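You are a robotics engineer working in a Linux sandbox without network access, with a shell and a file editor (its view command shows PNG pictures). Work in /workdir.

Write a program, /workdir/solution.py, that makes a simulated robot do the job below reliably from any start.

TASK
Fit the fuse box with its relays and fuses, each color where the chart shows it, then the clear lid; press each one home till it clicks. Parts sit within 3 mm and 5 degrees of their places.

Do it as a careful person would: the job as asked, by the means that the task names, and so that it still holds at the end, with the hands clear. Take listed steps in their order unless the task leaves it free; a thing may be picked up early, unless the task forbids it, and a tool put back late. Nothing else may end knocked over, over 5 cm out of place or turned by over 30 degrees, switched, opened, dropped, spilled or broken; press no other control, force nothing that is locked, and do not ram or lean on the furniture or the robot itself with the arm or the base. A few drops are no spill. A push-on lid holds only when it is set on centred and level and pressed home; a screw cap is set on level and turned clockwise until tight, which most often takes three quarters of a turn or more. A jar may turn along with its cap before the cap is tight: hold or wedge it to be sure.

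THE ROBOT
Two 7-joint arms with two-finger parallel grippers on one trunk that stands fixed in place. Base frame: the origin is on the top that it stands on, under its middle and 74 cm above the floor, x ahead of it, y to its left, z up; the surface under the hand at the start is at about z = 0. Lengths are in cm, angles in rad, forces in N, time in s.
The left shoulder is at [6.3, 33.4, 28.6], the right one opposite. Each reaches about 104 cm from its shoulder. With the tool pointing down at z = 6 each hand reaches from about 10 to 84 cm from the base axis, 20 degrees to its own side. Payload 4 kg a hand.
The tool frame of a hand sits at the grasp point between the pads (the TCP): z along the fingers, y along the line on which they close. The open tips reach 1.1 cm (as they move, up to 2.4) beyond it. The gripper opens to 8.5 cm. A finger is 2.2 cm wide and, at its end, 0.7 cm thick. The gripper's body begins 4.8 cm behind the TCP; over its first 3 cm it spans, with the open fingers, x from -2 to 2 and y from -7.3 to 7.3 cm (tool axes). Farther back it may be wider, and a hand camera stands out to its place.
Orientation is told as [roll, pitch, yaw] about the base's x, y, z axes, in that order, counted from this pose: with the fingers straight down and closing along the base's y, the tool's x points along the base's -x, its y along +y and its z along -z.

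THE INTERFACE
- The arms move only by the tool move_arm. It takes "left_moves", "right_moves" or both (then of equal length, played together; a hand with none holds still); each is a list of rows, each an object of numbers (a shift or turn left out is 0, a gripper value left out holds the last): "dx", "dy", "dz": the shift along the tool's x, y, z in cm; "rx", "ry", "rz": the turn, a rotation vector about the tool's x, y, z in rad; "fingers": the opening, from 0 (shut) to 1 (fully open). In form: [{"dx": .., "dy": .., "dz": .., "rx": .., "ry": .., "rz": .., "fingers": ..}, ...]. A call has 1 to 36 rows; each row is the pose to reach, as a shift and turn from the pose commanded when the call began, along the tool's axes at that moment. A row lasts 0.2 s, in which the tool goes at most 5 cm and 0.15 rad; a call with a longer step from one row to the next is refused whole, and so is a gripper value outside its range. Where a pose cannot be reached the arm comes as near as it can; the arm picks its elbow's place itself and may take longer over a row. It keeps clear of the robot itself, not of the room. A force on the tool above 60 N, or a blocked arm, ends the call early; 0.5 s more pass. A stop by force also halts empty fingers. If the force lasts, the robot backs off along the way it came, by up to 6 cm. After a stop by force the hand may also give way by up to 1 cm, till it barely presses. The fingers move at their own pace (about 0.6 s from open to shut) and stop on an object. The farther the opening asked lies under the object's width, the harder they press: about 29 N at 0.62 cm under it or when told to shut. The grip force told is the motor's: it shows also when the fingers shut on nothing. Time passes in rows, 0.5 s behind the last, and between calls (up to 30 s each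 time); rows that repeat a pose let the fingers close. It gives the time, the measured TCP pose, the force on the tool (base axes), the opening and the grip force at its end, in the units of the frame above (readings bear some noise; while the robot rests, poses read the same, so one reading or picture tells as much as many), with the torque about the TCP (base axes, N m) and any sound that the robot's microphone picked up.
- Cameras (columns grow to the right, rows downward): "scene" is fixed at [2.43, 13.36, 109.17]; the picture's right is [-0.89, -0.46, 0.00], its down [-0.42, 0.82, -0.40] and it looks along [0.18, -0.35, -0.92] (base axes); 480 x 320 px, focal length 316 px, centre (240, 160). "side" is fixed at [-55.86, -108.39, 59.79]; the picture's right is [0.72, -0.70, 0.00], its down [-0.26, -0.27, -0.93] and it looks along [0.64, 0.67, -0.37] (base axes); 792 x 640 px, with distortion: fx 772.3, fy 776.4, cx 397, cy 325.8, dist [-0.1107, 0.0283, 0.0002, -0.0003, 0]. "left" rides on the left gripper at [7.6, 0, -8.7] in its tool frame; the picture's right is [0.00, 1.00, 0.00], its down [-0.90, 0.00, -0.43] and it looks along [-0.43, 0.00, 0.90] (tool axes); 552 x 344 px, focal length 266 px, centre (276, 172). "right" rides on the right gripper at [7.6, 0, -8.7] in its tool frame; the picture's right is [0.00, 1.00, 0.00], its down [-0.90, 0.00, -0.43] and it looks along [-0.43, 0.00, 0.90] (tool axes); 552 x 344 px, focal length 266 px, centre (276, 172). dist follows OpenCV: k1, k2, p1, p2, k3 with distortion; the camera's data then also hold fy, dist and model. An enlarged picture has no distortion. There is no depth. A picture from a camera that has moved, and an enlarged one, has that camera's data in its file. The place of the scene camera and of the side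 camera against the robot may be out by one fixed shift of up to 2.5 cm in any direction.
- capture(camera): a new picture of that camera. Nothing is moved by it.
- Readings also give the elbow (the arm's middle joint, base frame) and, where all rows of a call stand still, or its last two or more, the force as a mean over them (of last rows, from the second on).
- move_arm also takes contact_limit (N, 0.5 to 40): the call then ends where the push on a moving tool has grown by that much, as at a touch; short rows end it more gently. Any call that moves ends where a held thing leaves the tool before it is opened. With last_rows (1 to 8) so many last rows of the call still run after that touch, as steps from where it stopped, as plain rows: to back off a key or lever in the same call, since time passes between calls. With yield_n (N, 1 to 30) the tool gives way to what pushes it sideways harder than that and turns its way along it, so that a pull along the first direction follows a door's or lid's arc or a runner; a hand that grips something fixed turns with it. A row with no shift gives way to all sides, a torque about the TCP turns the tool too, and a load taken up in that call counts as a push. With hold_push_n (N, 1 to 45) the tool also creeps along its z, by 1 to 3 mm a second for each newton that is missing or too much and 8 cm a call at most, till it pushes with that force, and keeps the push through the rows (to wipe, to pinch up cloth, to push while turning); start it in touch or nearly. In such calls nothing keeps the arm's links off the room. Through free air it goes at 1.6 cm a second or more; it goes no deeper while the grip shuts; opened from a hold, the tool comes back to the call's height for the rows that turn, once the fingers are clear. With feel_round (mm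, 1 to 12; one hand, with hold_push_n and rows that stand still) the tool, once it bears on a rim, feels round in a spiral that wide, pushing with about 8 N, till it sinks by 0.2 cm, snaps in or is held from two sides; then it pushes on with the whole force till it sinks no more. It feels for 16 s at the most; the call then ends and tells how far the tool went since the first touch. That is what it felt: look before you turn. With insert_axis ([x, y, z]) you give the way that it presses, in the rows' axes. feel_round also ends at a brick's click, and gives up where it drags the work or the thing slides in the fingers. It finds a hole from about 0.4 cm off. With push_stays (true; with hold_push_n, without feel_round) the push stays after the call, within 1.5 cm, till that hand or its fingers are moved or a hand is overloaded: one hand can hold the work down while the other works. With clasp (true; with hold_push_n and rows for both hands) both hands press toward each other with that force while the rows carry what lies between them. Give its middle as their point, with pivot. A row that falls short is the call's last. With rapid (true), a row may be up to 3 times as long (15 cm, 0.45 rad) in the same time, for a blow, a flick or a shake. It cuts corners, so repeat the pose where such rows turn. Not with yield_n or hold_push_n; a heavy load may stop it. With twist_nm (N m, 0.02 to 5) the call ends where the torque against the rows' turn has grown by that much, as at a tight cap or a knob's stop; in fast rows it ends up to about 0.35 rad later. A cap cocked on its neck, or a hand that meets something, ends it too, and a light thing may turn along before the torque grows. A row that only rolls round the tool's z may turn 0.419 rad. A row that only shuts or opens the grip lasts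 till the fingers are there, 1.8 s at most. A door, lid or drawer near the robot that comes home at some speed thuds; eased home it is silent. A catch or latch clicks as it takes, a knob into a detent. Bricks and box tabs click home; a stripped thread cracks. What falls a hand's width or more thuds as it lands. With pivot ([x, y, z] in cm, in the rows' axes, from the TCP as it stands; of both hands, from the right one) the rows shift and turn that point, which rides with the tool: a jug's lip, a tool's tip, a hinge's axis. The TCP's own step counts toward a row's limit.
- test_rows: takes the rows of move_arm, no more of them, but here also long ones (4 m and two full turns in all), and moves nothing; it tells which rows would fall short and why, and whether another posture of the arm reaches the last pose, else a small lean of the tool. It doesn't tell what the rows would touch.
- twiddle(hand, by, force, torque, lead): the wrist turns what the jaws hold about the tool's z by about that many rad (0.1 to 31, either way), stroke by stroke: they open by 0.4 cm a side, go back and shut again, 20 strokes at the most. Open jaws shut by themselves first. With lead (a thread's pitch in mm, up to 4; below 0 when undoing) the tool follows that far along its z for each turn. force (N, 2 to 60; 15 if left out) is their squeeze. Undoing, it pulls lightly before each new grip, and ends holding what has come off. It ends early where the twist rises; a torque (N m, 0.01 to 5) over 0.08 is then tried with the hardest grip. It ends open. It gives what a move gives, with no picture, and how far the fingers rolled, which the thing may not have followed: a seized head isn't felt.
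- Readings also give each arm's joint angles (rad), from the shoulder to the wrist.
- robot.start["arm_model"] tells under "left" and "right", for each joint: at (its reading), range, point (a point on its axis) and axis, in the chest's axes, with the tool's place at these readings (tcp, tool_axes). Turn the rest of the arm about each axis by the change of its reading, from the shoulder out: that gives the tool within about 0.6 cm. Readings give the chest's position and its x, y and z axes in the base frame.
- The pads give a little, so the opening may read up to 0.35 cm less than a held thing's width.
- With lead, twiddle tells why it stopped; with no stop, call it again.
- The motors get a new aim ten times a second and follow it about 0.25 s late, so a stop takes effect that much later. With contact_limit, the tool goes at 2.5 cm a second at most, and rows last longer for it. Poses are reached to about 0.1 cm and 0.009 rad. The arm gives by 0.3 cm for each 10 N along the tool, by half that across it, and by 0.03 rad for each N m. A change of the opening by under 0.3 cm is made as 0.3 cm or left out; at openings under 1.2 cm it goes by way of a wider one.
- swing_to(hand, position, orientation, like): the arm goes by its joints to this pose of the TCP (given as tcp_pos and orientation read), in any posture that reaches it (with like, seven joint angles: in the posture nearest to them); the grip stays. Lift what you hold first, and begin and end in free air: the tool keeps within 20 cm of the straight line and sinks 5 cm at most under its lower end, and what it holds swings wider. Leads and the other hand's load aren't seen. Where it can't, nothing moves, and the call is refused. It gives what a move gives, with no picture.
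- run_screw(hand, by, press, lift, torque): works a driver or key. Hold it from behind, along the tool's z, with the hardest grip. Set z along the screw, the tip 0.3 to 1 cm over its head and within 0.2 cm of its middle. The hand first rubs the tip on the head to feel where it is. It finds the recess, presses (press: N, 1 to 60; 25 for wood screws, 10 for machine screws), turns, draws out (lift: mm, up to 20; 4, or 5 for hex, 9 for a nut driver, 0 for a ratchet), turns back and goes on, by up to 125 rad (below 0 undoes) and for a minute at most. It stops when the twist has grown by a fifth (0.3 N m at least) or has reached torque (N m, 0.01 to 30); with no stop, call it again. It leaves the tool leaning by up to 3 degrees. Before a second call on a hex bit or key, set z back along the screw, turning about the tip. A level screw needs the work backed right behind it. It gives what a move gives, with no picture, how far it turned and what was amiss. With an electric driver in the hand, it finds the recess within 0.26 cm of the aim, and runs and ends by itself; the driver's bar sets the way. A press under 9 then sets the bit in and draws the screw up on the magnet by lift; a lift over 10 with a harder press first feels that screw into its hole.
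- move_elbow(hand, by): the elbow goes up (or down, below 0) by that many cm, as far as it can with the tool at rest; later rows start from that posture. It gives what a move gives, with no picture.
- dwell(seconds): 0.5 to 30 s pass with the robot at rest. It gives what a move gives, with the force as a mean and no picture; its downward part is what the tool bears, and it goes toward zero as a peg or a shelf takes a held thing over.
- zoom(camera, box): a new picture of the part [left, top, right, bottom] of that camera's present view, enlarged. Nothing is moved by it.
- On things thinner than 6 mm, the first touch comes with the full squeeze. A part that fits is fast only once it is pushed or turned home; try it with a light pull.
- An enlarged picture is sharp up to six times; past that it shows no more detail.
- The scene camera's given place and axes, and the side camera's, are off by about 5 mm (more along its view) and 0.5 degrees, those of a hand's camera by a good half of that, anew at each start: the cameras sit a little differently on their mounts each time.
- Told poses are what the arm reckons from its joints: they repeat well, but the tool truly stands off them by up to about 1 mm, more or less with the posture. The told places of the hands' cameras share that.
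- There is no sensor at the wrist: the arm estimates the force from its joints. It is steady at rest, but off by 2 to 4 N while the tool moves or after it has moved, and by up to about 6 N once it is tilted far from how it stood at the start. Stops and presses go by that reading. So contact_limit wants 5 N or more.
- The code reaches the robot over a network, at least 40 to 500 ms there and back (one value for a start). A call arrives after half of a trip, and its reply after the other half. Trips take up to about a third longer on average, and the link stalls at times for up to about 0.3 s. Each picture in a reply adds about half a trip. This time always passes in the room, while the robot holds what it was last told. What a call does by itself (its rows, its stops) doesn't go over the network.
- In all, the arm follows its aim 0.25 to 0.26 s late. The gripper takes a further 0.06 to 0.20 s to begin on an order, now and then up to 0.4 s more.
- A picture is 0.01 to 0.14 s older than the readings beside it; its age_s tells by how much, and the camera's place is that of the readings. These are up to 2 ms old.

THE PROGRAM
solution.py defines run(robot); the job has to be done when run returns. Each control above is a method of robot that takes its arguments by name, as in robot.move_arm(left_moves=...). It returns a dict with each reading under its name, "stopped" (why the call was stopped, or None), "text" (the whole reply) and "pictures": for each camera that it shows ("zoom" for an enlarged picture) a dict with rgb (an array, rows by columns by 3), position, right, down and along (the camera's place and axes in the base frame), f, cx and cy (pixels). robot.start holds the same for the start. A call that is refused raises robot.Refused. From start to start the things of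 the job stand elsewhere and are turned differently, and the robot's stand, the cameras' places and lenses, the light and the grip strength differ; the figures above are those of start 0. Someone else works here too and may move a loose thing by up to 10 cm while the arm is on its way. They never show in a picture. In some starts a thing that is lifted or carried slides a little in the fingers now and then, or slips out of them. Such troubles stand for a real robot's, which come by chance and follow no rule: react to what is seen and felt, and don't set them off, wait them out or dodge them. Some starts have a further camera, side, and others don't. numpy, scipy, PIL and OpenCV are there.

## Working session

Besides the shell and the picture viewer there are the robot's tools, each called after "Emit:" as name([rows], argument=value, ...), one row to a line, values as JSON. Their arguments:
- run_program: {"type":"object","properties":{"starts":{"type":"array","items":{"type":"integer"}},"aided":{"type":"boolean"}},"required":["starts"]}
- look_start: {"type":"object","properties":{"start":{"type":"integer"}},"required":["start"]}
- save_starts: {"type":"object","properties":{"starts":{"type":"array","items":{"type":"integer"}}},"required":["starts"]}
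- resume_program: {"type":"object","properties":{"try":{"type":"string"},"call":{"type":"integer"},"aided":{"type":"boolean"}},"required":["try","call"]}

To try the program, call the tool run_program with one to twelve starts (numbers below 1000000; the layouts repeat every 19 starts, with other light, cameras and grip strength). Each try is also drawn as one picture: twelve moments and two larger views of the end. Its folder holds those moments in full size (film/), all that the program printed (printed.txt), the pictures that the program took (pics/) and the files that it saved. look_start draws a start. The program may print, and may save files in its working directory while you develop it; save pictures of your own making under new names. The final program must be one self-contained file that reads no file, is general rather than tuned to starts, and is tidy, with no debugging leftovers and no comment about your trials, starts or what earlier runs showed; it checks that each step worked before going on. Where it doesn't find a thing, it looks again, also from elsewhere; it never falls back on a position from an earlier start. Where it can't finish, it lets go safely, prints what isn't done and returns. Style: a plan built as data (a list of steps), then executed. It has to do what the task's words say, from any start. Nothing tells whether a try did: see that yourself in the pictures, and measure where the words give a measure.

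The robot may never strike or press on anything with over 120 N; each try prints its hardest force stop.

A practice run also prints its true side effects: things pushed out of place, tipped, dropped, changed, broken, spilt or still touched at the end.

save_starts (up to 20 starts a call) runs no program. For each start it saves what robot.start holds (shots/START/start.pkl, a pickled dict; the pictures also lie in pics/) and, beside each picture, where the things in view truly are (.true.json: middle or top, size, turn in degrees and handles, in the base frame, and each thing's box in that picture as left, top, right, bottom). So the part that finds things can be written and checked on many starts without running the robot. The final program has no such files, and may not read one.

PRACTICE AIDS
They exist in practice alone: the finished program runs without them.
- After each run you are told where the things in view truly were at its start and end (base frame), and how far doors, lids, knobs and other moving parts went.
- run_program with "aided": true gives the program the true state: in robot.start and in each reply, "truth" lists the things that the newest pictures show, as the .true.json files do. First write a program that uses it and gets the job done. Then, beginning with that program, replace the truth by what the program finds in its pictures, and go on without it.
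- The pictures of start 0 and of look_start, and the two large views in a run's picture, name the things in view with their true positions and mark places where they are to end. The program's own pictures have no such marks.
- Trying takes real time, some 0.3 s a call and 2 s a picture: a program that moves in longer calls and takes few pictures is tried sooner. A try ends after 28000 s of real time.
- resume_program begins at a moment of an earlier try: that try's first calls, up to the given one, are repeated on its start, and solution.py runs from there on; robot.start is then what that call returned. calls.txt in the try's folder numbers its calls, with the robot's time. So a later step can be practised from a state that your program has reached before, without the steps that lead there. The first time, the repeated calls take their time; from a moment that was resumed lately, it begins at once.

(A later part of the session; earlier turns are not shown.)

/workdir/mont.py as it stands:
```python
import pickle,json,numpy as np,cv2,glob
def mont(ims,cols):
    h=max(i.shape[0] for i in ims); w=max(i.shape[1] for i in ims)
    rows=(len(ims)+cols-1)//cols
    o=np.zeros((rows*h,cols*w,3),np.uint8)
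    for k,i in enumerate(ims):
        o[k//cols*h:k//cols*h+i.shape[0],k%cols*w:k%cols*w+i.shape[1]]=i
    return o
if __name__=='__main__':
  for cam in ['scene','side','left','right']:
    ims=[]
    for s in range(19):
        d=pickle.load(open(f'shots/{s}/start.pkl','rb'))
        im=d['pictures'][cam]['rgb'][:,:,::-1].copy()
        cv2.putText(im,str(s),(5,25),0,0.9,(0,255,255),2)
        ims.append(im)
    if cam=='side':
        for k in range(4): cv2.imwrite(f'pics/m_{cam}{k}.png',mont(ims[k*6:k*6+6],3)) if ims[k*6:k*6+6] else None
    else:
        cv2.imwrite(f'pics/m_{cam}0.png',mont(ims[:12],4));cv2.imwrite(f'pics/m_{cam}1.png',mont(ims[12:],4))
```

```bash
cd /workdir && ./mk dev/base.py dev/exp1.py && cat src/b_arm.py src/c_tparts.py
```

```text
# ---------------------------------------------------------------------------- arms and free space

PAD_HALF = 1.1
CAMERA = shift(7.65, 0, -8.67) @ turn("y", -0.4436) @ turn("z", np.pi / 2)


def finger_reach(opening):
    """How far the finger tips stand out beyond the TCP."""
    return np.interp(opening, (1.7, 3.0, 4.3, 6.5, 8.5), (2.38, 2.33, 2.17, 1.76, 1.07))


def hand_balls(opening):
    """Balls (x, y, z, radius) that cover wrist, cameras and gripper, in the tool frame."""
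    tip, side = finger_reach(opening), opening / 2
    balls = [(0, 0, -26, 5.4), (0, 0, -21, 5.0), (0, 0, -16, 4.9), (0, 0, -11.5, 4.7),
             (0, 0, -7.5, 3.2), (8.4, 0, -10, 2.6), (5.5, 0, -11, 1.6), (-4.7, 0, -9.8, 2.8),
             (6, 0, -15.7, 2.8)]
    for sign in (-1, 1):
        balls += [(5.7, 3 * sign, -15.7, 2.8), (0, 4.2 * sign, -7, 2.6),
                  (0, (side / 2 + 3.4) * sign, tip / 2 - 5.4, 2.3),
                  (0, (side + 1.2) * sign, tip - 4.6, 1.6)]
        balls += [(x, (side + 0.37) * sign, tip - back, 0.42)
                  for x in (-0.7, 0.7) for back in (0.42, 1.4, 2.5)]
    return np.array(balls, float)


def finger_hulls(opening):
    """Corner points of the pads and the links behind them, as the hand camera has them in view."""
    tip, side = finger_reach(opening), opening / 2
    pad = corners((1.2, 0.45, 2.0)) + (0, side + 0.4, tip - 1.9)
    link = np.vstack([corners((1.6, 1.3, 1.0)) + (0, side + 1.25, tip - 4.4),
                      corners((2.1, 2.0, 1.0)) + (0, side / 2 + 3.4, -5.5)])
    return [points * (1, sign, 1) for points in (pad, link) for sign in (-1, 1)]


def spin(axis, angles):
    """Rotation matrices about one axis."""
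    skew = np.cross(np.eye(3), axis)
    angles = angles[:, None, None]
    return np.eye(3) + np.sin(angles) * skew + (1 - np.cos(angles)) * (skew @ skew)


class Arm:
    """The kinematics of one arm; every method works on a batch of postures or poses."""

    MARGIN = 0.1

    def __init__(self, model, chest):
        self.home = np.array(model["at"])
        self.low, self.high = np.array(model["range"]).T
        self.points = carry(chest, model["point"])
        self.axes = unit(np.array(model["axis"]) @ chest[:3, :3].T)
        axes = Rotation.from_matrix(np.array(model["tool_axes"]).T).as_matrix()
        self.tool = chest @ pose(axes, model["tcp"])
        tool, points, axes = (part[0] for part in self.forward(np.zeros(7)))
        self.signs = np.sign(axes.sum(1))
        self.straight = tool[:3, :3]
        self.shoulder = np.append(points[0, :2], points[1, 2])
        self.lengths = np.diff([points[1, 2], points[3, 2], points[5, 2], tool[2, 3]])

    def forward(self, joints):
        """Tool poses, and the points and axes of the joints."""
        moved = np.atleast_2d(joints) - self.home
        frame = np.tile(np.eye(4), (len(moved), 1, 1))
        points, axes = np.empty((2, len(moved), 7, 3))
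        for j in range(7):
            rotation = frame[:, :3, :3]
            points[:, j] = rotation @ self.points[j] + frame[:, :3, 3]
            axes[:, j] = rotation @ self.axes[j]
            frame[:, :3, :3] = rotation @ spin(self.axes[j], moved[:, j])
            frame[:, :3, 3] = points[:, j] - frame[:, :3, :3] @ self.points[j]
        return frame @ self.tool, points, axes

    def follow(self, targets, joints, rounds=5):
        """The postures nearest the given ones that reach the targets, and whether they do."""
        joints = np.array(np.atleast_2d(joints))
        for _ in range(rounds):
            tool, points, axes = self.forward(joints)
            slip = targets[..., :3, :3] @ tool[:, :3, :3].transpose(0, 2, 1)
            miss = np.hstack([(targets[..., :3, 3] - tool[:, :3, 3]) / 30,
                              Rotation.from_matrix(slip).as_rotvec()])
            lever = np.cross(axes, tool[:, None, :3, 3] - points) / 30
            slope = np.concatenate([lever, axes], 2)
            damped = slope.transpose(0, 2, 1) @ slope + 2e-4 * np.eye(6)
            step = (slope @ np.linalg.solve(damped, miss[..., None]))[..., 0]
            joints += step / np.maximum(1, np.abs(step).max(1, keepdims=True) / 0.4)
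        inside = ((joints > self.low + self.MARGIN) & (joints < self.high - self.MARGIN)).all(1)
        return joints, inside & (joints[:, 3] > 0.25) & (np.linalg.norm(miss, axis=1) < 2e-3)

    def postures(self, targets, swivels=(0.0, -0.45, 0.45, -0.9, 0.9)):
        """Postures that reach the targets: the target's index, the joints, and how strained."""
        upper, fore, hand = self.lengths
        span = targets[:, :3, 3] - hand * targets[:, :3, 2] - self.shoulder
        length = np.linalg.norm(span, axis=1)
        near = np.flatnonzero((length < upper + fore - 0.5) & (length > 25))
        index, swivel = np.repeat(near, len(swivels)), np.tile(swivels, len(near))
        if not len(index):
            return index, np.empty((0, 7)), swivel
        span, length = span[index], length[index, None]
        side = unit(np.cross(UP, span))
        lifted = (np.cos(swivel)[:, None] * np.cross(unit(span), side)
                  + np.sin(swivel)[:, None] * side)
        along = (upper ** 2 + length ** 2 - fore ** 2) / (2 * length)
        elbow = along * unit(span) + np.sqrt(upper ** 2 - along ** 2) * lifted
        ahead = np.where((elbow[:, :2] * span[:, :2]).sum(1) < 0, -1, 1)
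        angles, rotation = [], np.eye(3)
        for link, sign in ((elbow, ahead), (span - elbow, 1), (targets[index, :3, 2], 1)):
            x, y, z = (unit(link)[:, None] @ rotation)[:, 0].T
            angles += [np.arctan2(sign * y, sign * x), sign * np.arccos(np.clip(z, -1, 1))]
            rotation = rotation @ spin(UP, angles[-2]) @ spin((0, 1, 0), angles[-1])
        rest = rotation.transpose(0, 2, 1) @ targets[index, :3, :3] @ self.straight.T
        angles.append(np.arctan2(rest[:, 1, 0], rest[:, 0, 0]))
        joints = np.stack(angles, 1) * self.signs
        likely = ((joints > self.low) & (joints < self.high)).all(1)
        index, swivel, joints = index[likely], swivel[likely], joints[likely]
        if not len(index):
            return index, joints, swivel
        joints, reached = self.follow(targets[index], joints)
        room = np.minimum(joints - self.low, self.high - joints)
        x, y, _ = self.forward(joints)[1][:, 3].T
        by_mast = np.maximum(0, 16 - x) * np.clip((26 - y * np.sign(self.shoulder[1])) / 10, 0, 1)
        strain = 2 * swivel ** 2 + 4 * np.maximum(0, 0.45 - room).sum(1) + 0.3 * by_mast
        return index[reached], joints[reached], strain[reached]

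    def rods(self, joints):
        """Column, upper arm, forearm, hand and camera as (start, end, radius)."""
        tool, points, _ = (part[0] for part in self.forward(joints))
        return [(self.shoulder * (1, 1, 0), self.shoulder, 5.2), (points[1], points[3], 6.5),
                (points[3], points[5], 6.0), (points[5], carry(tool, (0, 0, -4)), 7.0),
                (carry(tool, (5, 0, -16)), carry(tool, (7, 0, -10)), 5.0)]

    def balls(self, joints, tool_balls):
        """Centres and radii of balls that cover the links (the first nine) and the hand."""
        tool, points, _ = self.forward(joints)
        share = np.array([0.3, 0.55, 0.8, 1.0, 0.2, 0.4, 0.6, 0.8, 1.0])[:, None]
        start, end = points[:, [1] * 4 + [3] * 5], points[:, [3] * 4 + [5] * 5]
        hand = tool_balls[:, :3] @ tool[:, :3, :3].transpose(0, 2, 1) + tool[:, None, :3, 3]
        radii = np.append([7, 7, 7.5, 8.5, 7, 6.5, 6.5, 6.5, 7], tool_balls[:, 3])
        return np.concatenate([start + share * (end - start), hand], 1), radii


def block_distance(points, block):
    frame, half = block
    beyond = np.abs((points - frame[:3, 3]) @ frame[:3, :3]) - half
    return np.linalg.norm(np.maximum(beyond, 0), axis=-1) + np.minimum(beyond.max(-1), 0)


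def rod_distance(points, start, end, radius):
    line = end - start
    share = np.clip(((points - start) * line).sum(-1) / (line * line).sum(-1), 0, 1)
    return np.linalg.norm(points - start - share[..., None] * line, axis=-1) - radius


# What stands fixed on the robot's own footing: the camera mast and the arms' sockets.
MAST_RODS = [(np.array([0, 0, -1.0]), np.array([0, 0, 2.0]), 5.2),
             (np.array([0, 0, 2.0]), np.array([0, 0, 7.0]), 4.0),
             (np.array([0, 0, 11.0]), np.array([-22, 0, 91.0]), 2.6)]
MAST_BLOCKS = [(shift(-2.2, 0, 10), (9.6, 2.8, 1.4)), (shift(-8.4, 0, 10.5), (3.4, 3.4, 2.0))]


class Space:
    """The free space of one arm with its opening and load, while all else stands still."""

    def __init__(self, arm, rods, blocks, low_blocks, tool_balls):
        self.arm, self.rods, self.blocks, self.low_blocks = arm, rods, blocks, low_blocks
        self.tool_balls = tool_balls

    def gaps(self, centres, radii, links=0):
        """How far balls are from all else; the first few are the links, which pass over low blocks."""
        gap = centres[..., 2] - radii + np.where(radii < 1, 0.4, -0.2)
        for rod in self.rods:
            gap = np.minimum(gap, rod_distance(centres, *rod) - radii)
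        for first, blocks in ((0, self.blocks), (links, self.low_blocks)):
            for frame, half in blocks:
                extent = np.abs(frame[:3, :3]) @ half + 4
                near = (np.abs(centres - frame[:3, 3]) < extent + radii[:, None]).all(-1)
                near[:, :first] = False
                distance = block_distance(centres[near], (frame, half)) - radii[near.nonzero()[1]]
                gap[near] = np.minimum(gap[near], distance)
        return gap

    def room_for_hand(self, tools):
        centres = self.tool_balls[:, :3] @ tools[:, :3, :3].transpose(0, 2, 1) + tools[:, None, :3, 3]
        return self.gaps(centres, self.tool_balls[:, 3]).min(1)

    def clearance(self, joints):
        """The least distance between the arm and anything else, up to 4 cm, for each posture."""
        centres, radii = self.arm.balls(joints, self.tool_balls)
        gap = self.gaps(centres, radii, 8)
        shoulder = self.arm.shoulder
        column = rod_distance(centres[:, 8:], shoulder * (1, 1, 0), shoulder, 5.4)
        upper = rod_distance(centres[:, 8:], shoulder, centres[:, 3:4], 5.6)
        gap[:, 8:] = np.minimum(gap[:, 8:], np.minimum(column, upper) - radii[8:])
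        return np.minimum(gap.min(1), 4)

    def stroke(self, joints, path):
        """Follow straight lines through the poses of path (batch, stop): joints, least clearance."""
        worst = self.clearance(joints)
        for target in path.transpose(1, 0, 2, 3):
            joints, reached = self.arm.follow(target, joints, 4)
            worst = np.minimum(worst, np.where(reached, self.clearance(joints), -np.inf))
        return joints, worst

    def route(self, start, goal, familiar, rng):
        """Postures between which the joints can move straight from start to goal, or None.

        It tries the way above the ends first, then familiar postures, then random ones.
        """
        ends = np.array([start, goal])
        slack = np.maximum(0, 2.0 - self.clearance(ends)) + 0.05

        def free(i, j):
            count = int(np.abs(nodes[i] - nodes[j]) @ (40, 40, 30, 30, 18, 18, 7)) + 3
            line = np.linspace(nodes[i], nodes[j], count)
            away = np.abs(line[:, None] - ends).max(2)
            needed = 2.0 - (slack * np.clip(1.5 - 3 * away, 0, 1)).max(1)
            return (self.clearance(line) >= needed).all()

        nodes, tools = ends, self.arm.forward(ends)[0]
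        for rise in (5, 12, 22, 32):
            raised, reached = self.arm.follow(shift(z=rise) @ tools, ends, 8)
            nodes = np.vstack([nodes, raised[reached]])
        known = {}
        for count in (0, 20, 70):
            mix = rng.random((count, 1))
            extra = start + mix * (goal - start) + rng.normal(0, 0.4, (count, 7))
            extra[:, 1] -= 0.25
            extra = np.clip(extra, self.arm.low + 0.15, self.arm.high - 0.15)
            if count:
                nodes, familiar = np.vstack([nodes, familiar, extra[self.clearance(extra) > 2.5]]), np.empty((0, 7))
            queue, done = [(0.0, 0.0, [0])], set()
            while queue:
                _, cost, way = heapq.heappop(queue)
                last, edge = way[-1], tuple(way[-2:])
                if last in done:
                    continue
                if len(way) > 1:
                    if edge not in known:
                        known[edge] = free(*edge)
                    if not known[edge]:
                        continue
                if last == 1:
                    return nodes[way[1:]]
                done.add(last)
                for n in set(range(len(nodes))) - done:
                    further = cost + 0.3 + np.linalg.norm(nodes[n] - nodes[last])
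                    guess = further + np.linalg.norm(nodes[n] - goal)
                    heapq.heappush(queue, (guess, further, way + [n]))
        return None
# ---------------------------------------------------------------------------- parts in pictures

ON_WIDE_SIDE = turn("x", np.pi / 2)
ON_NARROW_SIDE = turn("x", np.pi / 2) @ turn("z", np.pi / 2)
ON_HEAD = turn("x", np.pi)
PINS = np.array([(x, y, -RELAY.half[2] - RELAY.pins / 2) for x in (-0.85, 0.85) for y in (-0.65, 0.65)])
PIN_HALF = (0.32, 0.04, RELAY.pins / 2)
ROUNDING = 0.02
HUE_RANGES = {"red": (-25, 50), "blue": (110, 175), "green": (-175, -120), "yellow": (-100, -73), "orange": (-59, -30)}
BRASS = (-82, -59)


def resting(kind, attitude):
    """The pose of a thing that rests at the origin in an attitude."""
    extent = np.abs(attitude[2, :3]) @ kind.half
    return shift(z=extent + kind.pins * (attitude[2, 2] > 0.9)) @ attitude


def grow(mask, pixels):
    """A mask widened, or narrowed if pixels is below zero."""
    size = 2 * max(1, int(round(abs(pixels)))) + 1
    change = cv2.dilate if pixels > 0 else cv2.erode
    return change(np.uint8(mask), cv2.getStructuringElement(cv2.MORPH_ELLIPSE, (size, size))) > 0


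def family(colour):
    """Red and pink, and gray and white, are found alike and told apart afterwards."""
    return {"pink": "red", "white": "gray"}.get(colour, colour)


def colour_mask(picture, colour):
    """The pixels that look like a thing of a colour's family."""
    colour = family(colour)
    if colour in HUE_RANGES:
        return picture.hued(*HUE_RANGES[colour]) & ~picture.hidden
    return picture.plain & ((picture.light < -0.6) == (colour == "black")) & ~picture.hidden


def shade(picture, colour, face, around):
    """Which of two like colours the pixels of an upward face have."""
    if family(colour) == "red":
        return "pink" if np.percentile(picture.hue[face], 60) > 11 else "red"
    if family(colour) == "gray":
        ground = picture.light[around & picture.wood & ~picture.hidden]
        light = np.percentile(picture.light[face], 60) - (np.percentile(ground, 75) if len(ground) else 0)
        return "white" if light > 0.12 else "gray"
    return colour


def face_colour(picture, colour, frame):
    """The colour of a resting thing's upward face; None if it is not of the colour's family."""
    half = np.array(KIND_OF[colour].half)
    tops = carry(frame, corners(half))
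    face = picture.cover(tops[tops[:, 2] > frame[2, 3]])
    scale, whole = picture.scale(frame[:3, 3]), picture.cover(tops)
    face = grow(face, -0.15 * scale) & ~picture.hidden
    own = face & colour_mask(picture, colour)
    if own.sum() <= 0.4 * face.sum():
        return None
    return shade(picture, colour, own, grow(whole, 1.2 * scale) & ~whole)


def sightings(picture, covered, deck):
    """The blobs with the colour and size of a part or the lid's handle: (colour, place, direction).

    covered marks the pixels to pass over, deck those that show the box's deck.
    """
    found, cut = [], grow(np.pad(picture.hidden | covered, 1, constant_values=True), 2)[1:-1, 1:-1]
    for colour in (*HUE_RANGES, "gray", "black"):
        mask = grow(grow(colour_mask(picture, colour) & ~covered, -1), 1)
        depth = cv2.distanceTransform(np.uint8(mask), cv2.DIST_L2, 5)
        count, labels, stats, middles = cv2.connectedComponentsWithStats(np.uint8(mask))
        kind = KIND_OF[colour]
        least, thinnest, thickest = {FUSE: (1.2, 0.35, 1.6), RELAY: (3.5, 0.8, 2.3), LID: (4.5, 0.45, 1.2)}[kind]
        for i in range(1, count):
            on_deck = deck[int(middles[i, 1]), int(middles[i, 0])]
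            height = DECK * on_deck + (kind.pins + 1.4 if kind is LID else 1.2 * kind.half[1])
            place = picture.onto(middles[i], height)
            scale = picture.scale(place)
            if not least < stats[i, cv2.CC_STAT_AREA] / scale ** 2 < 22 or np.linalg.norm(place) > 115:
                continue
            blob = labels == i
            thickness = depth[blob].max() / scale
            if not thinnest < thickness < thickest or (on_deck and scale < 5):
                continue
            blob &= grow(depth > 0.6 * thickness * scale, 0.8 * thickness * scale)
            around = grow(blob, 1.4 * scale) & ~grow(blob, 0.8 * scale)
            points = picture.onto(np.argwhere(blob)[:, ::-1], height)
            sizes, axes = np.linalg.eigh(np.cov(points[:, :2].T))
            length, woody = np.sqrt(12 * sizes[1]), (picture.off_wood[around] < 0.16).mean()
            if kind is LID:
                fits = 5.4 < length < 7.8 and not cut[blob].any() and woody > 0.7
            else:
                fits = length < 5.5 and mask[around].mean() < 0.25 and (on_deck or woody > 0.3)
            if fits:
                found.append((shade(picture, colour, blob, around), points.mean(0), np.arctan2(axes[1, 1], axes[0, 1])))
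    return found


class Edges:
    """The edges in a picture, to which the edges of a block are fitted."""

    MIDDLES = np.array([p for p in itertools.product((-1, 0, 1), repeat=3) if np.count_nonzero(p) == 2])
    ENDS = MIDDLES[:, None] + np.array([[-1], [1]]) * (MIDDLES == 0)[:, None]

    def __init__(self, picture, point):
        self.picture, self.scale = picture, picture.scale(point)
        values = np.dstack([picture.light, 2 * picture.tint]).astype(np.float32)
        values = cv2.GaussianBlur(values, (0, 0), 0.015 * self.scale)
        slopes = (np.gradient(values, axis=1) + 1j * np.gradient(values, axis=0)) * self.scale
        doubled = (slopes ** 2).sum(2)
        size = int(0.06 * self.scale) * 2 + 3
        doubled /= cv2.dilate(np.abs(doubled), np.ones((size, size))) + 0.6 ** 2
        doubled[grow(picture.hidden, 0.05 * self.scale)] = 0
        self.sharp, self.blurred = np.dstack([doubled.real, doubled.imag]).astype(np.float32), {}

    def score(self, frames, half, blur):
        """For each pose of a block, the share of its visible edges that lie on the picture's."""
        if blur not in self.blurred:
            self.blurred[blur] = cv2.GaussianBlur(self.sharp, (0, 0), blur * self.scale) * np.hypot(1, blur / 0.03)
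        rotations, positions = frames[:, :3, :3], frames[:, None, :3, 3]
        eye = (self.picture.frame[:3, 3] - positions) @ rotations
        visible = (eye * self.MIDDLES > half).any(2)
        ends = (self.ENDS * np.subtract(half, ROUNDING)).reshape(-1, 3) @ rotations.transpose(0, 2, 1) + positions
        ends = self.picture.project(ends).reshape(-1, 2, 2).astype(np.float32)
        line = ends[:, 1] - ends[:, 0]
        pixels = ends[:, :1] + np.linspace(0.1, 0.9, 10, dtype=np.float32)[:, None] * line[:, None]
        seen = cv2.remap(self.blurred[blur], pixels.reshape(len(frames), -1, 2), None, cv2.INTER_LINEAR)
        seen = seen.reshape(-1, 10, 2).mean(1) @ (1, 1j)
        line = line @ (1, 1j)
        along = -(seen * np.exp(-2j * np.angle(line))).real.reshape(visible.shape)
        lengths = np.abs(line).reshape(visible.shape) * visible
        return (along * lengths).sum(1) / lengths.sum(1)

    def best(self, frames, half, blur):
        scores = self.score(frames, half, blur)
        return frames[scores.argmax()], scores.max()

    def refine(self, frame, half, axes):
        """Shift a block across the third of some axes and turn it about that one till it fits best."""
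        for step in (0.12, 0.06, 0.03, 0.012):
            moves = np.linalg.inv(axes) @ pose(position=frame[:3, 3])
            centre = axes @ pose(position=moves[:3, 3])
            steps = np.arange(-3, 4) * step
            frames = centre @ planar_grid(steps, steps / max(half)) @ np.linalg.inv(centre) @ frame
            frame, score = self.best(frames, half, max(step / 2, 0.02))
        return frame, score


def planar_grid(offsets, yaws):
    """Poses for all offsets along x and y with all yaws."""
    x, y, yaw = (values.ravel() for values in np.meshgrid(offsets, offsets, yaws))
    frames = np.tile(np.eye(4), (len(x), 1, 1))
    frames[:, :3, :3], frames[:, 0, 3], frames[:, 1, 3] = spin(UP, yaw), x, y
    return frames


def blob_middle(picture, colour, point, reach):
    """The middle pixel of the blob of a colour that is nearest a point, if one is within reach."""
    scale = picture.scale(point)
    mask = grow(colour_mask(picture, colour), -0.15 * scale)
    _, _, stats, middles = cv2.connectedComponentsWithStats(np.uint8(mask))
    middles = middles[1:][stats[1:, cv2.CC_STAT_AREA] > 0.6 * scale ** 2]
    gaps = np.linalg.norm(middles - picture.project(point), axis=1) / scale
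    return middles[gaps.argmin()] if (gaps < reach).any() else None


def pin_evidence(picture, frame):
    """How well a relay's pins explain the brass round it, from 0 to 1."""
    body = picture.cover_blocks([(frame, RELAY.half)], 0.08)
    pins = picture.cover_blocks([(frame @ shift(*pin), PIN_HALF) for pin in PINS], 0.03)
    near = picture.cover_blocks([(frame, RELAY.half)], RELAY.pins + 0.2) & ~picture.hidden
    brass = picture.hued(*BRASS) & near
    scale = picture.scale(frame[:3, 3])
    brass = grow(grow(brass, -0.06 * scale), 0.06 * scale)
    wrong = (brass & ~pins & ~body).sum() + (pins & ~body & near & ~brass).sum()
    return 1 - wrong / (wrong + (brass & pins).sum() + 0.4 * scale ** 2)


def printed(picture, frame, end):
    """Whether one end (1 or -1) of a fuse bears its number; None if that end is not in view."""
    face = frame @ shift(z=end * FUSE.half[2])
    facing = end * unit(picture.frame[:3, 3] - face[:3, 3]) @ face[:3, 2]
    points = carry(face, spread(0.55, 0.38, 0.03))
    if facing < 0.3 or not picture.sample(~picture.hidden, points).all():
        return None
    brightness = picture.sample(cv2.GaussianBlur(np.log(picture.rgb.sum(2) + 9.0), (0, 0), 0.8), points)
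    slopes = np.column_stack([points - points.mean(0), np.ones(len(points))])
    return (brightness - slopes @ np.linalg.lstsq(slopes, brightness, rcond=1e-6)[0]).std() > 0.07


def measure(picture, colour, point, ground):
    """The pose of a thing that rests near a point, how well it fits, and whether its top end is certain."""
    kind, middle = KIND_OF[colour], blob_middle(picture, colour, point, 2.5)
    if middle is None:
        return None, 0.0, False
    edges = Edges(picture, point)
    grid = planar_grid(np.linspace(-0.8, 0.8, 9), np.linspace(0, np.pi, 32 if kind is LID else 24, endpoint=False))
    attitudes = [(np.eye(4), 0.0), (ON_WIDE_SIDE, 0.0), (ON_NARROW_SIDE, 0.03), (ON_HEAD, 0.03)]
    choices = []
    for attitude, doubt in attitudes[:{LID: 1, FUSE: 3, RELAY: 4}[kind]]:
        rest = shift(z=ground) @ resting(kind, attitude)
        frames = shift(*picture.onto(middle, rest[2, 3] + 0.4)[:2]) @ grid @ rest
        scores = edges.score(frames, kind.half, 0.12)
        for _ in range(3):
            start = frames[scores.argmax()]
            scores[np.abs(frames[:, :2] - start[:2]).max((1, 2)) < 0.45] = -1
            frame, fit = edges.refine(start, kind.half, np.eye(4))
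            for twin in (frame, pose(turn("z", np.pi)[:3, :3] @ frame[:3, :3], frame[:3, 3])):
                pins = 0.4 * pin_evidence(picture, twin) if kind is RELAY else 0
                choices.append((fit - doubt + pins, fit, twin))
    best, fit, frame = max(choices, key=lambda choice: choice[0])
    if kind is FUSE:
        top, bottom = printed(picture, frame, 1), printed(picture, frame, -1)
        if top is False or bottom:
            frame = frame @ turn("y", np.pi)
        return frame, fit, top is not None or bottom is not None
    rivals = [score for score, _, other in choices if other[:3, 2] @ frame[:3, 2] < 0.8]
    return frame, fit, max(rivals, default=-1) < best - 0.08
```

Emit:
run_program(starts=[1], aided=true)

```text
start 1: the program crashed; ended at 200 s after 100 calls; force stops 0; side effects: relay is still touched; picture: runs/008_start1/film.png
truly, at the start (base frame, cm): green fuse middle [24.0, -48.6, 0.7], turned -20.0 degrees; pink fuse middle [2.3, -21.5, 0.7], turned -64.0 degrees; red fuse middle [28.9, -27.5, 0.7], turned 75.0 degrees; blue fuse middle [40.5, -47.6, 0.7], turned 118.0 degrees; yellow fuse middle [14.8, -20.4, 0.7], turned -116.0 degrees; blue fuse middle [32.8, -34.9, 0.7], turned 170.0 degrees; pink fuse middle [19.6, -36.4, 0.7], turned 43.0 degrees; yellow fuse middle [34.7, -10.6, 0.7], turned 177.0 degrees; red fuse middle [20.9, -41.7, 0.7], turned -61.0 degrees; green fuse middle [31.1, -54.9, 0.7], turned 69.0 degrees; gray relay middle [2.3, 17.6, 1.2], turned 20.0 degrees; orange relay middle [12.1, -15.2, 1.2], turned -30.0 degrees; white relay middle [17.0, 21.9, 1.2], turned 124.0 degrees; gray relay middle [7.1, 8.0, 1.2], turned -105.0 degrees; clear lid middle [39.6, 17.2,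 2.9], turned -95.0 degrees; fuse chart middle [48.2, -17.8, 13.3], turned -93.0 degrees
truly, at the end (base frame, cm): green fuse middle [24.0, -48.6, 0.7], turned -20.0 degrees; pink fuse middle [2.3, -21.5, 0.7], turned -64.0 degrees; red fuse middle [28.9, -27.5, 0.7], turned 75.0 degrees; blue fuse middle [40.5, -47.6, 0.7], turned 118.0 degrees; yellow fuse middle [14.8, -20.4, 0.7], turned -116.0 degrees; blue fuse middle [32.8, -34.9, 0.7], turned 170.0 degrees; pink fuse middle [19.6, -36.4, 0.7], turned 43.0 degrees; yellow fuse middle [34.7, -10.6, 0.7], turned 177.0 degrees; red fuse middle [20.9, -41.7, 0.7], turned -61.0 degrees; green fuse middle [31.1, -54.9, 0.7], turned 69.0 degrees; gray relay middle [2.3, 17.6, 1.2], turned 20.0 degrees; orange relay middle [12.1, -15.2, 1.2], turned -30.0 degrees; white relay middle [17.0, 21.9, 1.2], turned 124.0 degrees; gray relay middle [22.5, 14.6, 8.6], turned 121.0 degrees; clear lid middle [39.6, 17.2, 2.9], turned -95.0 degrees; fuse chart middle [48.2, -17.8, 13.3], turned -93.0 degrees
Traceback (most recent call last):
  File "solution.py", line 1655, in run
    w.set_down(m.goal,m.put); log('set',rig.last['text'][:200])
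    ~~~~~~~~~~^^^^^^^^^^^^^^
  File "solution.py", line 1567, in set_down
    self.carry_to(posture)
    ~~~~~~~~~~~~~^^^^^^^^^
  File "solution.py", line 1553, in carry_to
    if not self.place.travel(hand, posture, (thing.kind, grasp.held)):
           ~~~~~~~~~~~~~~~~~^^^^^^^^^^^^^^^^^^^^^^^^^^^^^^^^^^^^^^^^^
  File "solution.py", line 1043, in travel
    return self.follow_route(hand, joints, self.space(hand, load=load, without=without))
           ~~~~~~~~~~~~~~~~~^^^^^^^^^^^^^^^^^^^^^^^^^^^^^^^^^^^^^^^^^^^^^^^^^^^^^^^^^^^^
  File "solution.py", line 1053, in follow_route
    self.rig.swing(hand, posture)
    ~~~~~~~~~~~~~~^^^^^^^^^^^^^^^
  File "solution.py", line 883, in swing
    reply = self.call("swing_to", hand=hand, position=path[-1].tolist(),
  File "solution.py", line 1618, in call
    r=_call(self,control,**a)
  File "solution.py", line 852, in call
    raise Trouble(f"{control} was refused: {refusal}") from None
<run_path>.Trouble: swing_to was refused: it found no way there; nothing moved
```

```bash
cd /workdir && cut -c1-260 runs/008_start1/log.txt | tail -50; tail -12 runs/008_start1/calls.txt | cut -c1-300
```

```text
right_ft_torque: [0.24, 0.2, -0.12]
right_width: 3.6
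right_grasp_force: 23.4
right_joint angles: [1.091, 0.777, -0.698, 1.553, 0.401, 1.223, 2.567]
right_elbow: [20.1, -7.4, 58.9]
right joints allow a turn about the tool's z of: [5.411, -1.047]
chest position: [0.01, 0.01, 28.58]
chest axes: [[1.0, 0.0, 0.0], [0.0, 1.0, 0.0], [0.0, 0.0, 1.0]]
inhand (array([-0.047, -0.036,  0.021]), array([ 1. , -0.3, -0. ]), 89)
   err r [-0.037  0.016 -0.033] [-0.     0.002  0.004] [0.0, 0.6, 1.8] 155.9 
   err r [ 0.033  0.027 -0.03 ] [-0.     0.002  0.004] [0.6, -0.7, 0.5] 157.5 
   err r [ 0.015 -0.066 -0.027] [ 0.003 -0.006 -0.007] [-0.1, 0.7, 1.0] 164.6 
set time_s: 164.6
left_tcp_pos: [19.2, 49.35, 37.49]
left_orientation: [-0.002, 0.002, -0.744]
left_contact_force: [0.3, 1.0, -0.4]
left_ft_torque: [-0.1, 0.13, -0.08]
left_width: 3.02
left_grasp_force: 0
   err r [0.068 0.004 0.01 ] [ 0.003  0.    -0.004] [-0.4, -0.5, 0.6] 166.5 
inspected gray relay (array([ 0.005, -0.109,  0.   ]), array([ 0. , -0.5, -0. ]), 90)
move left [12.    15.     2.325] [-0.645  0.    -0.764] 5.514487344667263
   err r [-0.001 -0.032  0.012] [ 0.002  0.003 -0.002] [-0.5, 0.7, 0.9] 174.2 
   err r [-0.011 -0.025 -0.04 ] [ 0.004 -0.002 -0.002] [0.9, 0.8, 1.4] 179.4 
   err l [-0.02   0.04   0.001] [0.001 0.002 0.003] [3.6, -1.1, 1.2] 191.5 
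  note 19 new [('red', -10.5, 23.7, 0.8), ('blue', -10.4, 16.0, 0.8)] gone [] BAD ['red fuse', 'blue fuse']
   err l [-0.043  0.026 -0.043] [ 0.     0.004 -0.001] [3.7, -2.2, -0.2] 193.9 
   err l [-0.013  0.026 -0.013] [0.001 0.002 0.   ] [4.5, -2.3, 0.2] 195.9 
   err l [-0.002 -0.04   0.031] [0.001 0.002 0.   ] [3.7, -2.8, -0.7] 199.1 
taken 2.99 time_s: 199.1
left_tcp_pos: [24.12, 15.65, 9.96]
left_orientation: [0.003, 0.871, 0.538]
left_contact_force: [3.7, -2.8, -0.7]
left_ft_torque: [0.15, 0.5, -0.65]
left_width: 2.99
left_grasp_force: 22.2
left_joint angles: [-0.307, 0.873, -0.648, 2.046, -0.154, 0.986, 2.424]
left_elbow: [36.29, 43.31, 55.9]
right_tcp_pos: [19.22, -49.37, 37.44]
right_orientation: [0.002, -0.003, 0.742]
right_contact_force: [1.0, 0.8, 1.6]
right_ft_torque: [0.01, 0.18, -0.08]
right_width: 4.32
right_grasp_force: 0.0
right_joint angles: [-0.862, -0.25, 0.028, 1.85, 0.003, 1.541, -1.51]
right_elbow: [-1.08, -25.51, 69.39]
left joints allow a turn about the tool's z of: [2.269, -6.283]
chest position: [0.01, 0.01, 28.58]
chest axes: [[1.0, 0.0, 0.0], [0.0, 1.0, 0.0], [0.0, 0.0, 1.0]]
inhand (array([-0.094,  0.032,  0.032]), array([ 0.1, -0.3,  0.1]), 90)
88 169.1 s move_arm
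89 174.2 s swing_to
90 179.4 s swing_to
91 191.5 s swing_to
92 191.6 s capture
93 191.9 s zoom
94 193.9 s move_arm
95 195.9 s move_arm
96 197.3 s move_arm
97 199.1 s move_arm
98 199.3 s capture
99 199.5 s zoom
```

View /workdir/runs/008_start1/film.png

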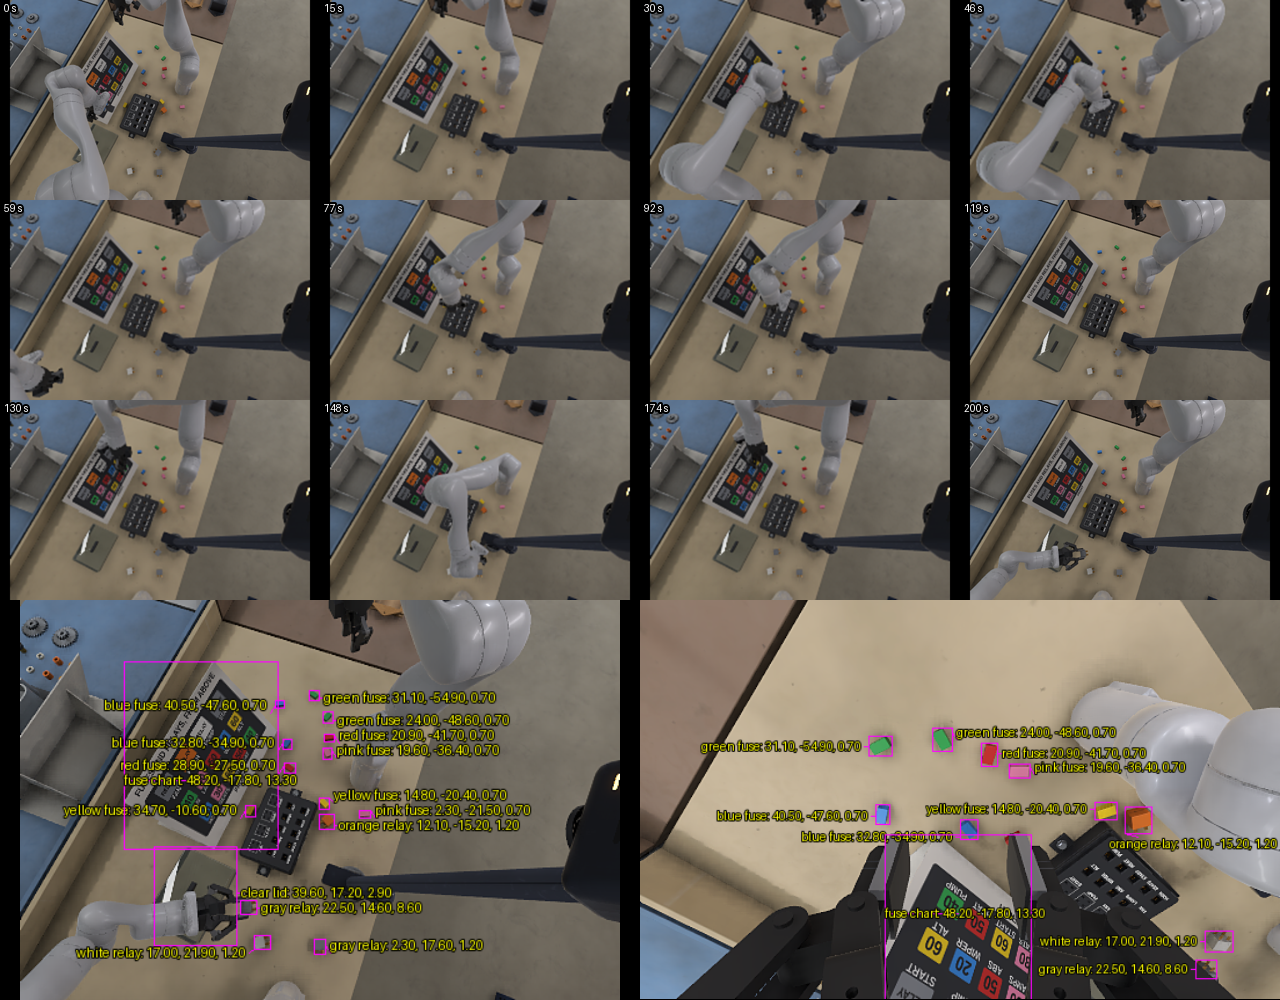

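```bash
cd /workdir && head -4 runs/008_start1/calls.txt; grep -v "^left\|^right\|^chest" runs/008_start1/log.txt | cut -c1-250 | head -70; cat ld.py; cat t16.py
```

```text
1 1.4 s move_arm
2 2.4 s move_arm
3 8.8 s swing_to
4 15.1 s swing_to
   err l [-0.08  0.   -0.02] [ 0. -0. -0.] [0.2, 1.0, -0.3] 1.4 
   err r [-0.01 -0.01 -0.03] [-0.002 -0.    -0.   ] [-0.6, -0.1, 1.3] 2.4 
   err l [-0.009  0.01   0.028] [ 0.004 -0.     0.002] [1.2, 1.1, 1.1] 8.8 
   err l [-0.001 -0.019  0.005] [-0.001 -0.001 -0.004] [2.6, 0.5, -0.3] 15.1 
   err r [0.039 0.025 0.04 ] [ 0.003 -0.     0.002] [0.5, -0.1, 1.1] 18.8 
   err l [ 0.033 -0.089 -0.001] [ 0.001 -0.    -0.004] [1.7, 1.0, -0.2] 25.2 
   err l [-0.04  -0.037 -0.03 ] [ 0.002 -0.002  0.005] [1.2, 0.5, -0.9] 28.0 
   err l [-0.057 -0.013 -0.006] [-0.001 -0.001 -0.   ] [1.6, -0.9, -1.4] 30.1 
   err l [-0.021  0.007 -0.026] [ 0.001 -0.004  0.001] [-0.6, 0.4, -0.7] 38.1 
   err l [ 0.018  0.008 -0.016] [-0.003  0.001 -0.002] [-0.4, 0.5, 0.1] 45.6 
   err l [-0.001 -0.056 -0.04 ] [-0.001  0.001 -0.002] [0.3, 0.6, -1.8] 47.4 
   err l [ 0.029  0.007 -0.024] [-0.005  0.003 -0.002] [0.7, 1.0, -1.0] 49.1 
   err l [0.044 0.031 0.017] [-0.    -0.002 -0.001] [1.5, 1.1, -1.6] 52.3 
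   err l [ 0.025  0.045 -0.03 ] [-0.006  0.001 -0.   ] [0.1, 1.2, -2.8] 58.5 
   err l [ 0.019 -0.049  0.015] [-0.     0.003 -0.003] [0.2, 0.7, 0.0] 64.8 
   err r [-0.037  0.035 -0.051] [-0.001 -0.001  0.003] [0.0, -0.7, 1.2] 67.9 
   err r [-0.013  0.037 -0.01 ] [ 0.003 -0.001  0.001] [0.3, -0.6, 2.7] 71.0 
   err r [-0.02   0.006 -0.038] [ 0.003  0.002 -0.002] [-0.1, 0.2, 2.5] 77.0 
   err r [ 0.013 -0.008 -0.018] [-0.005  0.002 -0.005] [0.9, -0.3, 1.1] 84.6 
   err r [ 0.02   0.01  -0.048] [ 0.001 -0.004 -0.004] [0.0, 0.7, 1.7] 92.2 
   err r [-0.039 -0.006  0.012] [-0.     0.    -0.004] [0.9, -0.4, 2.6] 94.4 
   err r [-0.006  0.007 -0.05 ] [-0.004  0.    -0.002] [0.8, -0.8, 1.2] 96.2 
   err r [ 0.054 -0.051  0.044] [-0.001 -0.     0.   ] [-0.8, 0.8, 2.9] 101.5 
   err r [ 0.02   0.013 -0.056] [ 0.001  0.001 -0.003] [0.7, 1.4, 0.7] 104.0 
   err r [ 0.016 -0.009  0.044] [0.004 0.003 0.002] [1.3, -0.2, 2.3] 106.4 
['gray', 'orange', 'white', 'gray', 'green', 'pink', 'red', 'blue', 'yellow', 'blue', 'pink', 'yellow', 'red', 'green'] [ 48.3   -17.943] -92.84949673863157
   err r [-0.041  0.045  0.   ] [0.001 0.004 0.001] [-0.7, -0.4, 2.2] 119.1 
scene [-0.358  0.651 -0.213  0.     0.     0.   ]
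  note 1 new [('red', 27.9, -27.8, 0.8), ('pink', 2.1, -22.1, 0.8), ('yellow', 14.5, -21.2, 0.8), ('yellow', 34.3, -11.6, 0.8), ('orange', 11.6, -16.5, 1.4)] gone []  []
  note 2 new [('gray', 6.5, 7.2, 1.4), ('black', 39.1, 16.1, 4.9)] gone []  []
  note 3 new [('red', 20.5, -42.4, 0.8), ('pink', 19.2, -37.0, 0.8), ('blue', 32.3, -35.7, 0.8), ('green', 23.5, -49.0, 0.8)] gone []  []
  note 4 new [('white', 17.2, 21.2, 1.4), ('gray', 2.4, 16.2, 1.4)] gone []  []
  note 8 new [('blue', 40.0, -48.3, 0.8)] gone []  []
  note 10 new [('green', 30.5, -55.5, 0.8)] gone []  []
True [('red', array([ 29.1, -28.8,   0.8])), ('pink', array([  2.1, -22.1,   0.8])), ('yellow', array([ 14.5, -21.2,   0.8])), ('yellow', array([ 34.3, -12.3,   0.8])), ('orange', array([ 11.6, -16.5,   1.4])), ('gray', array([6.5, 7.2, 1.4])), ('bla
   err r [-0.012 -0.032 -0.056] [ 0.002  0.001 -0.   ] [0.7, 0.1, 1.5] 129.9 
   err r [0.02  0.019 0.03 ] [-0.001  0.004 -0.002] [1.4, -2.0, -0.2] 136.1 
inspected gray relay (array([-0.008, -0.114,  0.   ]), array([ 0., -0., -0.]), 90)
move right [18.  12.   1.2] [ 0.  1. -0.] 6.025187309448078
   err r [-0.012 -0.003 -0.007] [ 0.    -0.001  0.001] [0.9, -0.6, 1.2] 139.7 
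   err r [-0.038 -0.019  0.007] [ 0.     0.    -0.003] [0.0, 0.4, 0.7] 143.3 
   err r [-0.002 -0.076  0.004] [-0.001 -0.002 -0.003] [1.0, -0.1, 1.1] 145.6 
   err r [-0.062  0.014 -0.046] [-0.001 -0.002 -0.003] [1.5, 0.5, 1.4] 147.6 
   err r [ 0.048 -0.018  0.067] [ 0.    -0.    -0.005] [0.8, 0.4, 0.3] 150.7 
taken 3.6 time_s: 150.7
inhand (array([-0.047, -0.036,  0.021]), array([ 1. , -0.3, -0. ]), 89)
   err r [-0.037  0.016 -0.033] [-0.     0.002  0.004] [0.0, 0.6, 1.8] 155.9 
   err r [ 0.033  0.027 -0.03 ] [-0.     0.002  0.004] [0.6, -0.7, 0.5] 157.5 
   err r [ 0.015 -0.066 -0.027] [ 0.003 -0.006 -0.007] [-0.1, 0.7, 1.0] 164.6 
set time_s: 164.6
   err r [0.068 0.004 0.01 ] [ 0.003  0.    -0.004] [-0.4, -0.5, 0.6] 166.5 
inspected gray relay (array([ 0.005, -0.109,  0.   ]), array([ 0. , -0.5, -0. ]), 90)
move left [12.    15.     2.325] [-0.645  0.    -0.764] 5.514487344667263
   err r [-0.001 -0.032  0.012] [ 0.002  0.003 -0.002] [-0.5, 0.7, 0.9] 174.2 
   err r [-0.011 -0.025 -0.04 ] [ 0.004 -0.002 -0.002] [0.9, 0.8, 1.4] 179.4 
   err l [-0.02   0.04   0.001] [0.001 0.002 0.003] [3.6, -1.1, 1.2] 191.5 
  note 19 new [('red', -10.5, 23.7, 0.8), ('blue', -10.4, 16.0, 0.8)] gone [] BAD ['red fuse', 'blue fuse']
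   err l [-0.043  0.026 -0.043] [ 0.     0.004 -0.001] [3.7, -2.2, -0.2] 193.9 
   err l [-0.013  0.026 -0.013] [0.001 0.002 0.   ] [4.5, -2.3, 0.2] 195.9 
   err l [-0.002 -0.04   0.031] [0.001 0.002 0.   ] [3.7, -2.8, -0.7] 199.1 
taken 2.99 time_s: 199.1
inhand (array([-0.094,  0.032,  0.032]), array([ 0.1, -0.3,  0.1]), 90)
import pickle,time,json,glob,os,sys
for f in sorted(glob.glob('/workdir/src/*.py')): exec(compile(open(f).read(),f,'exec'))
from mont import mont
np.set_printoptions(precision=3,suppress=True,linewidth=170)
def L(f): return list(pickle.load(open(f,'rb'))['pictures'].values())[0]
def xyz(T): return np.array([*T[:2,3],np.degrees(heading(T))]).round(1)
def truth(s,name): return [t for t in json.load(open(f'/workdir/shots/{s}/pics/000_scene.true.json'))['things'] if name in t['name']]
def PK(f):
    d=pickle.load(open(f,'rb')); p=Picture(d['shot'],d['fix'],d['bench'])
    p.hidden=np.unpackbits(d['hidden'])[:p.shape[0]*p.shape[1]].reshape(p.shape)>0
    return p,d
def show(ims,cols,out='pics/a.png',sc=1):
    o=mont([np.ascontiguousarray(i[:,:,::-1]) for i in ims],cols)
    cv2.imwrite('/workdir/'+out,cv2.resize(o,None,fx=sc,fy=sc,interpolation=cv2.INTER_AREA if sc<1 else cv2.INTER_CUBIC))
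def draw(im,p,frame,half,col=(0,255,255)):
    c=p.project(carry(frame,corners(half)))
    for a in range(8):
        for b in (1,2,4):
            if not a&b: cv2.line(im,tuple(np.rint(np.clip(c[a],-999,1999)*16).astype(int)),tuple(np.rint(np.clip(c[a|b],-999,1999)*16).astype(int)),col,1,cv2.LINE_AA,4)
from ld import *
import re
class Fake:
    class Refused(Exception): pass
    def __init__(s,st): s.start=pickle.load(open(f'shots/{st}/start.pkl','rb'))
def true_frame(t):
    k=KIND_OF['black' if 'lid' in t['name'] else t['name'].split()[0]]
    if k is LID: return planar(*t['centre'][:2],np.radians(t['yaw']),t['centre'][2]+2.05)
    return shift(*t['centre'])@turn('z',np.radians(t['yaw']))@turn('x',np.radians(t['tilt']))@shift(z=k.pins/2)
def world(st):
    tr={}
    for f in glob.glob(f'shots/{st}/pics/*.true.json'):
        for t in json.load(open(f))['things']: tr[t['name'],round(t['centre'][0]),round(t['centre'][1])]=t
    rig=Rig(Fake(st)); place=Workplace(rig); place.doubt=0
    ch=[t for t in tr.values() if 'chart' in t['name']][0]
    place.chart=planar(*ch['centre'][:2],np.radians(ch['yaw']))
    p=Picture(rig.readings['pictures']['scene'],np.eye(4))
    b,sc=find_box(p,shift(45,0),45)
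    if (carry(np.linalg.inv(b),place.chart[:3,3]))[1]<0: b=b@turn('z',np.pi)
    place.box=b
    tmp=[Thing('black' if 'lid' in t['name'] else t['name'].split()[0],true_frame(t),True) for t in tr.values() if 'chart' not in t['name']]
    seen=sightings(p,np.zeros(p.shape,bool),np.zeros(p.shape,bool)); d=[]
    for t in tmp:
        c=[s for s in seen if s[0]==t.colour and np.linalg.norm(s[1][:2]-t.position[:2])<4 and t.kind is FUSE]
        if c and np.linalg.norm(t.position-place.box[:3,3])<35: d.append(t.position[:2]-c[0][1][:2])
    place.box=shift(*np.median(d,0))@b
    things=[Thing('black' if 'lid' in t['name'] else t['name'].split()[0],true_frame(t),True) for t in tr.values() if 'chart' not in t['name']]
    return rig,place,things,sc
LEN=[]
COL=['gray', 'orange', 'white', 'gray', 'green', 'pink', 'red', 'blue', 'yellow', 'blue', 'pink', 'yellow', 'red', 'green']
if __name__=='__main__':
  for st in map(int,sys.argv[1:]):
    rig,place,things,sc=world(st); place.loose=things
    rig.readings=dict(rig.readings)
    for h in HANDS: rig.readings[h+'_joint angles']=place.rest[h]
    pl=Planner(place); t0=time.time(); out=[]
    for col,so in list(zip(COL,SOCKETS))+[('black',Socket(LID,0,0))]:
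        c=[t for t in place.loose if t.colour==col]
        if not c: out.append(col+':missing'); continue
        t=c[0]; txt=''
        for n in range(4):
            m=pl.next_move(t,so)
            if m is None: txt+=f'!FAIL{t.position.round()}'; break
            if abs(np.linalg.inv(m.grasp.tool)@t.frame-m.grasp.held).max()>.01: txt+='s'
            txt+=m.hand[0].upper()+(str(int(m.cost)) if m.cost>6 else '')
            t1=time.time(); j0=rig.joints(m.hand)
            for nm,a,b,sp in (('a',j0,m.take,place.space(m.hand,m.grasp.opening)),('b',m.take,m.put,place.space(m.hand,m.grasp.width,(t.kind,m.grasp.held),t))):
                r=place.route(m.hand,a,b,sp)
                if r is None: txt+='!'+nm; pickle.dump((st,m.hand,a,b,sp.rods,sp.blocks,sp.low_blocks,sp.tool_balls),open(f'dev/rf_{st}_{len(out)}_{n}{nm}.pkl','wb'))
                else: LEN.append((len(r),np.abs(np.diff(np.vstack([a,r]),axis=0)).max(1).sum(),time.time()-t1))
            for h in HANDS: rig.readings[h+'_joint angles']=place.rest[h]
            rig.readings[m.hand+'_joint angles']=m.put
            t.frame=m.goal
            if place.on_box(t.position):
                place.loose.remove(t); place.fitted[so]=t
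                if (t.frame*place.box)[0,0]+(t.frame*place.box)[1,0]<0 and col!='black': txt+='f'
                break
        out.append(txt)
    print(st,xyz(place.box),round(sc,2),' '.join(out),round(time.time()-t0,1),np.mean(LEN,0),flush=True)
```

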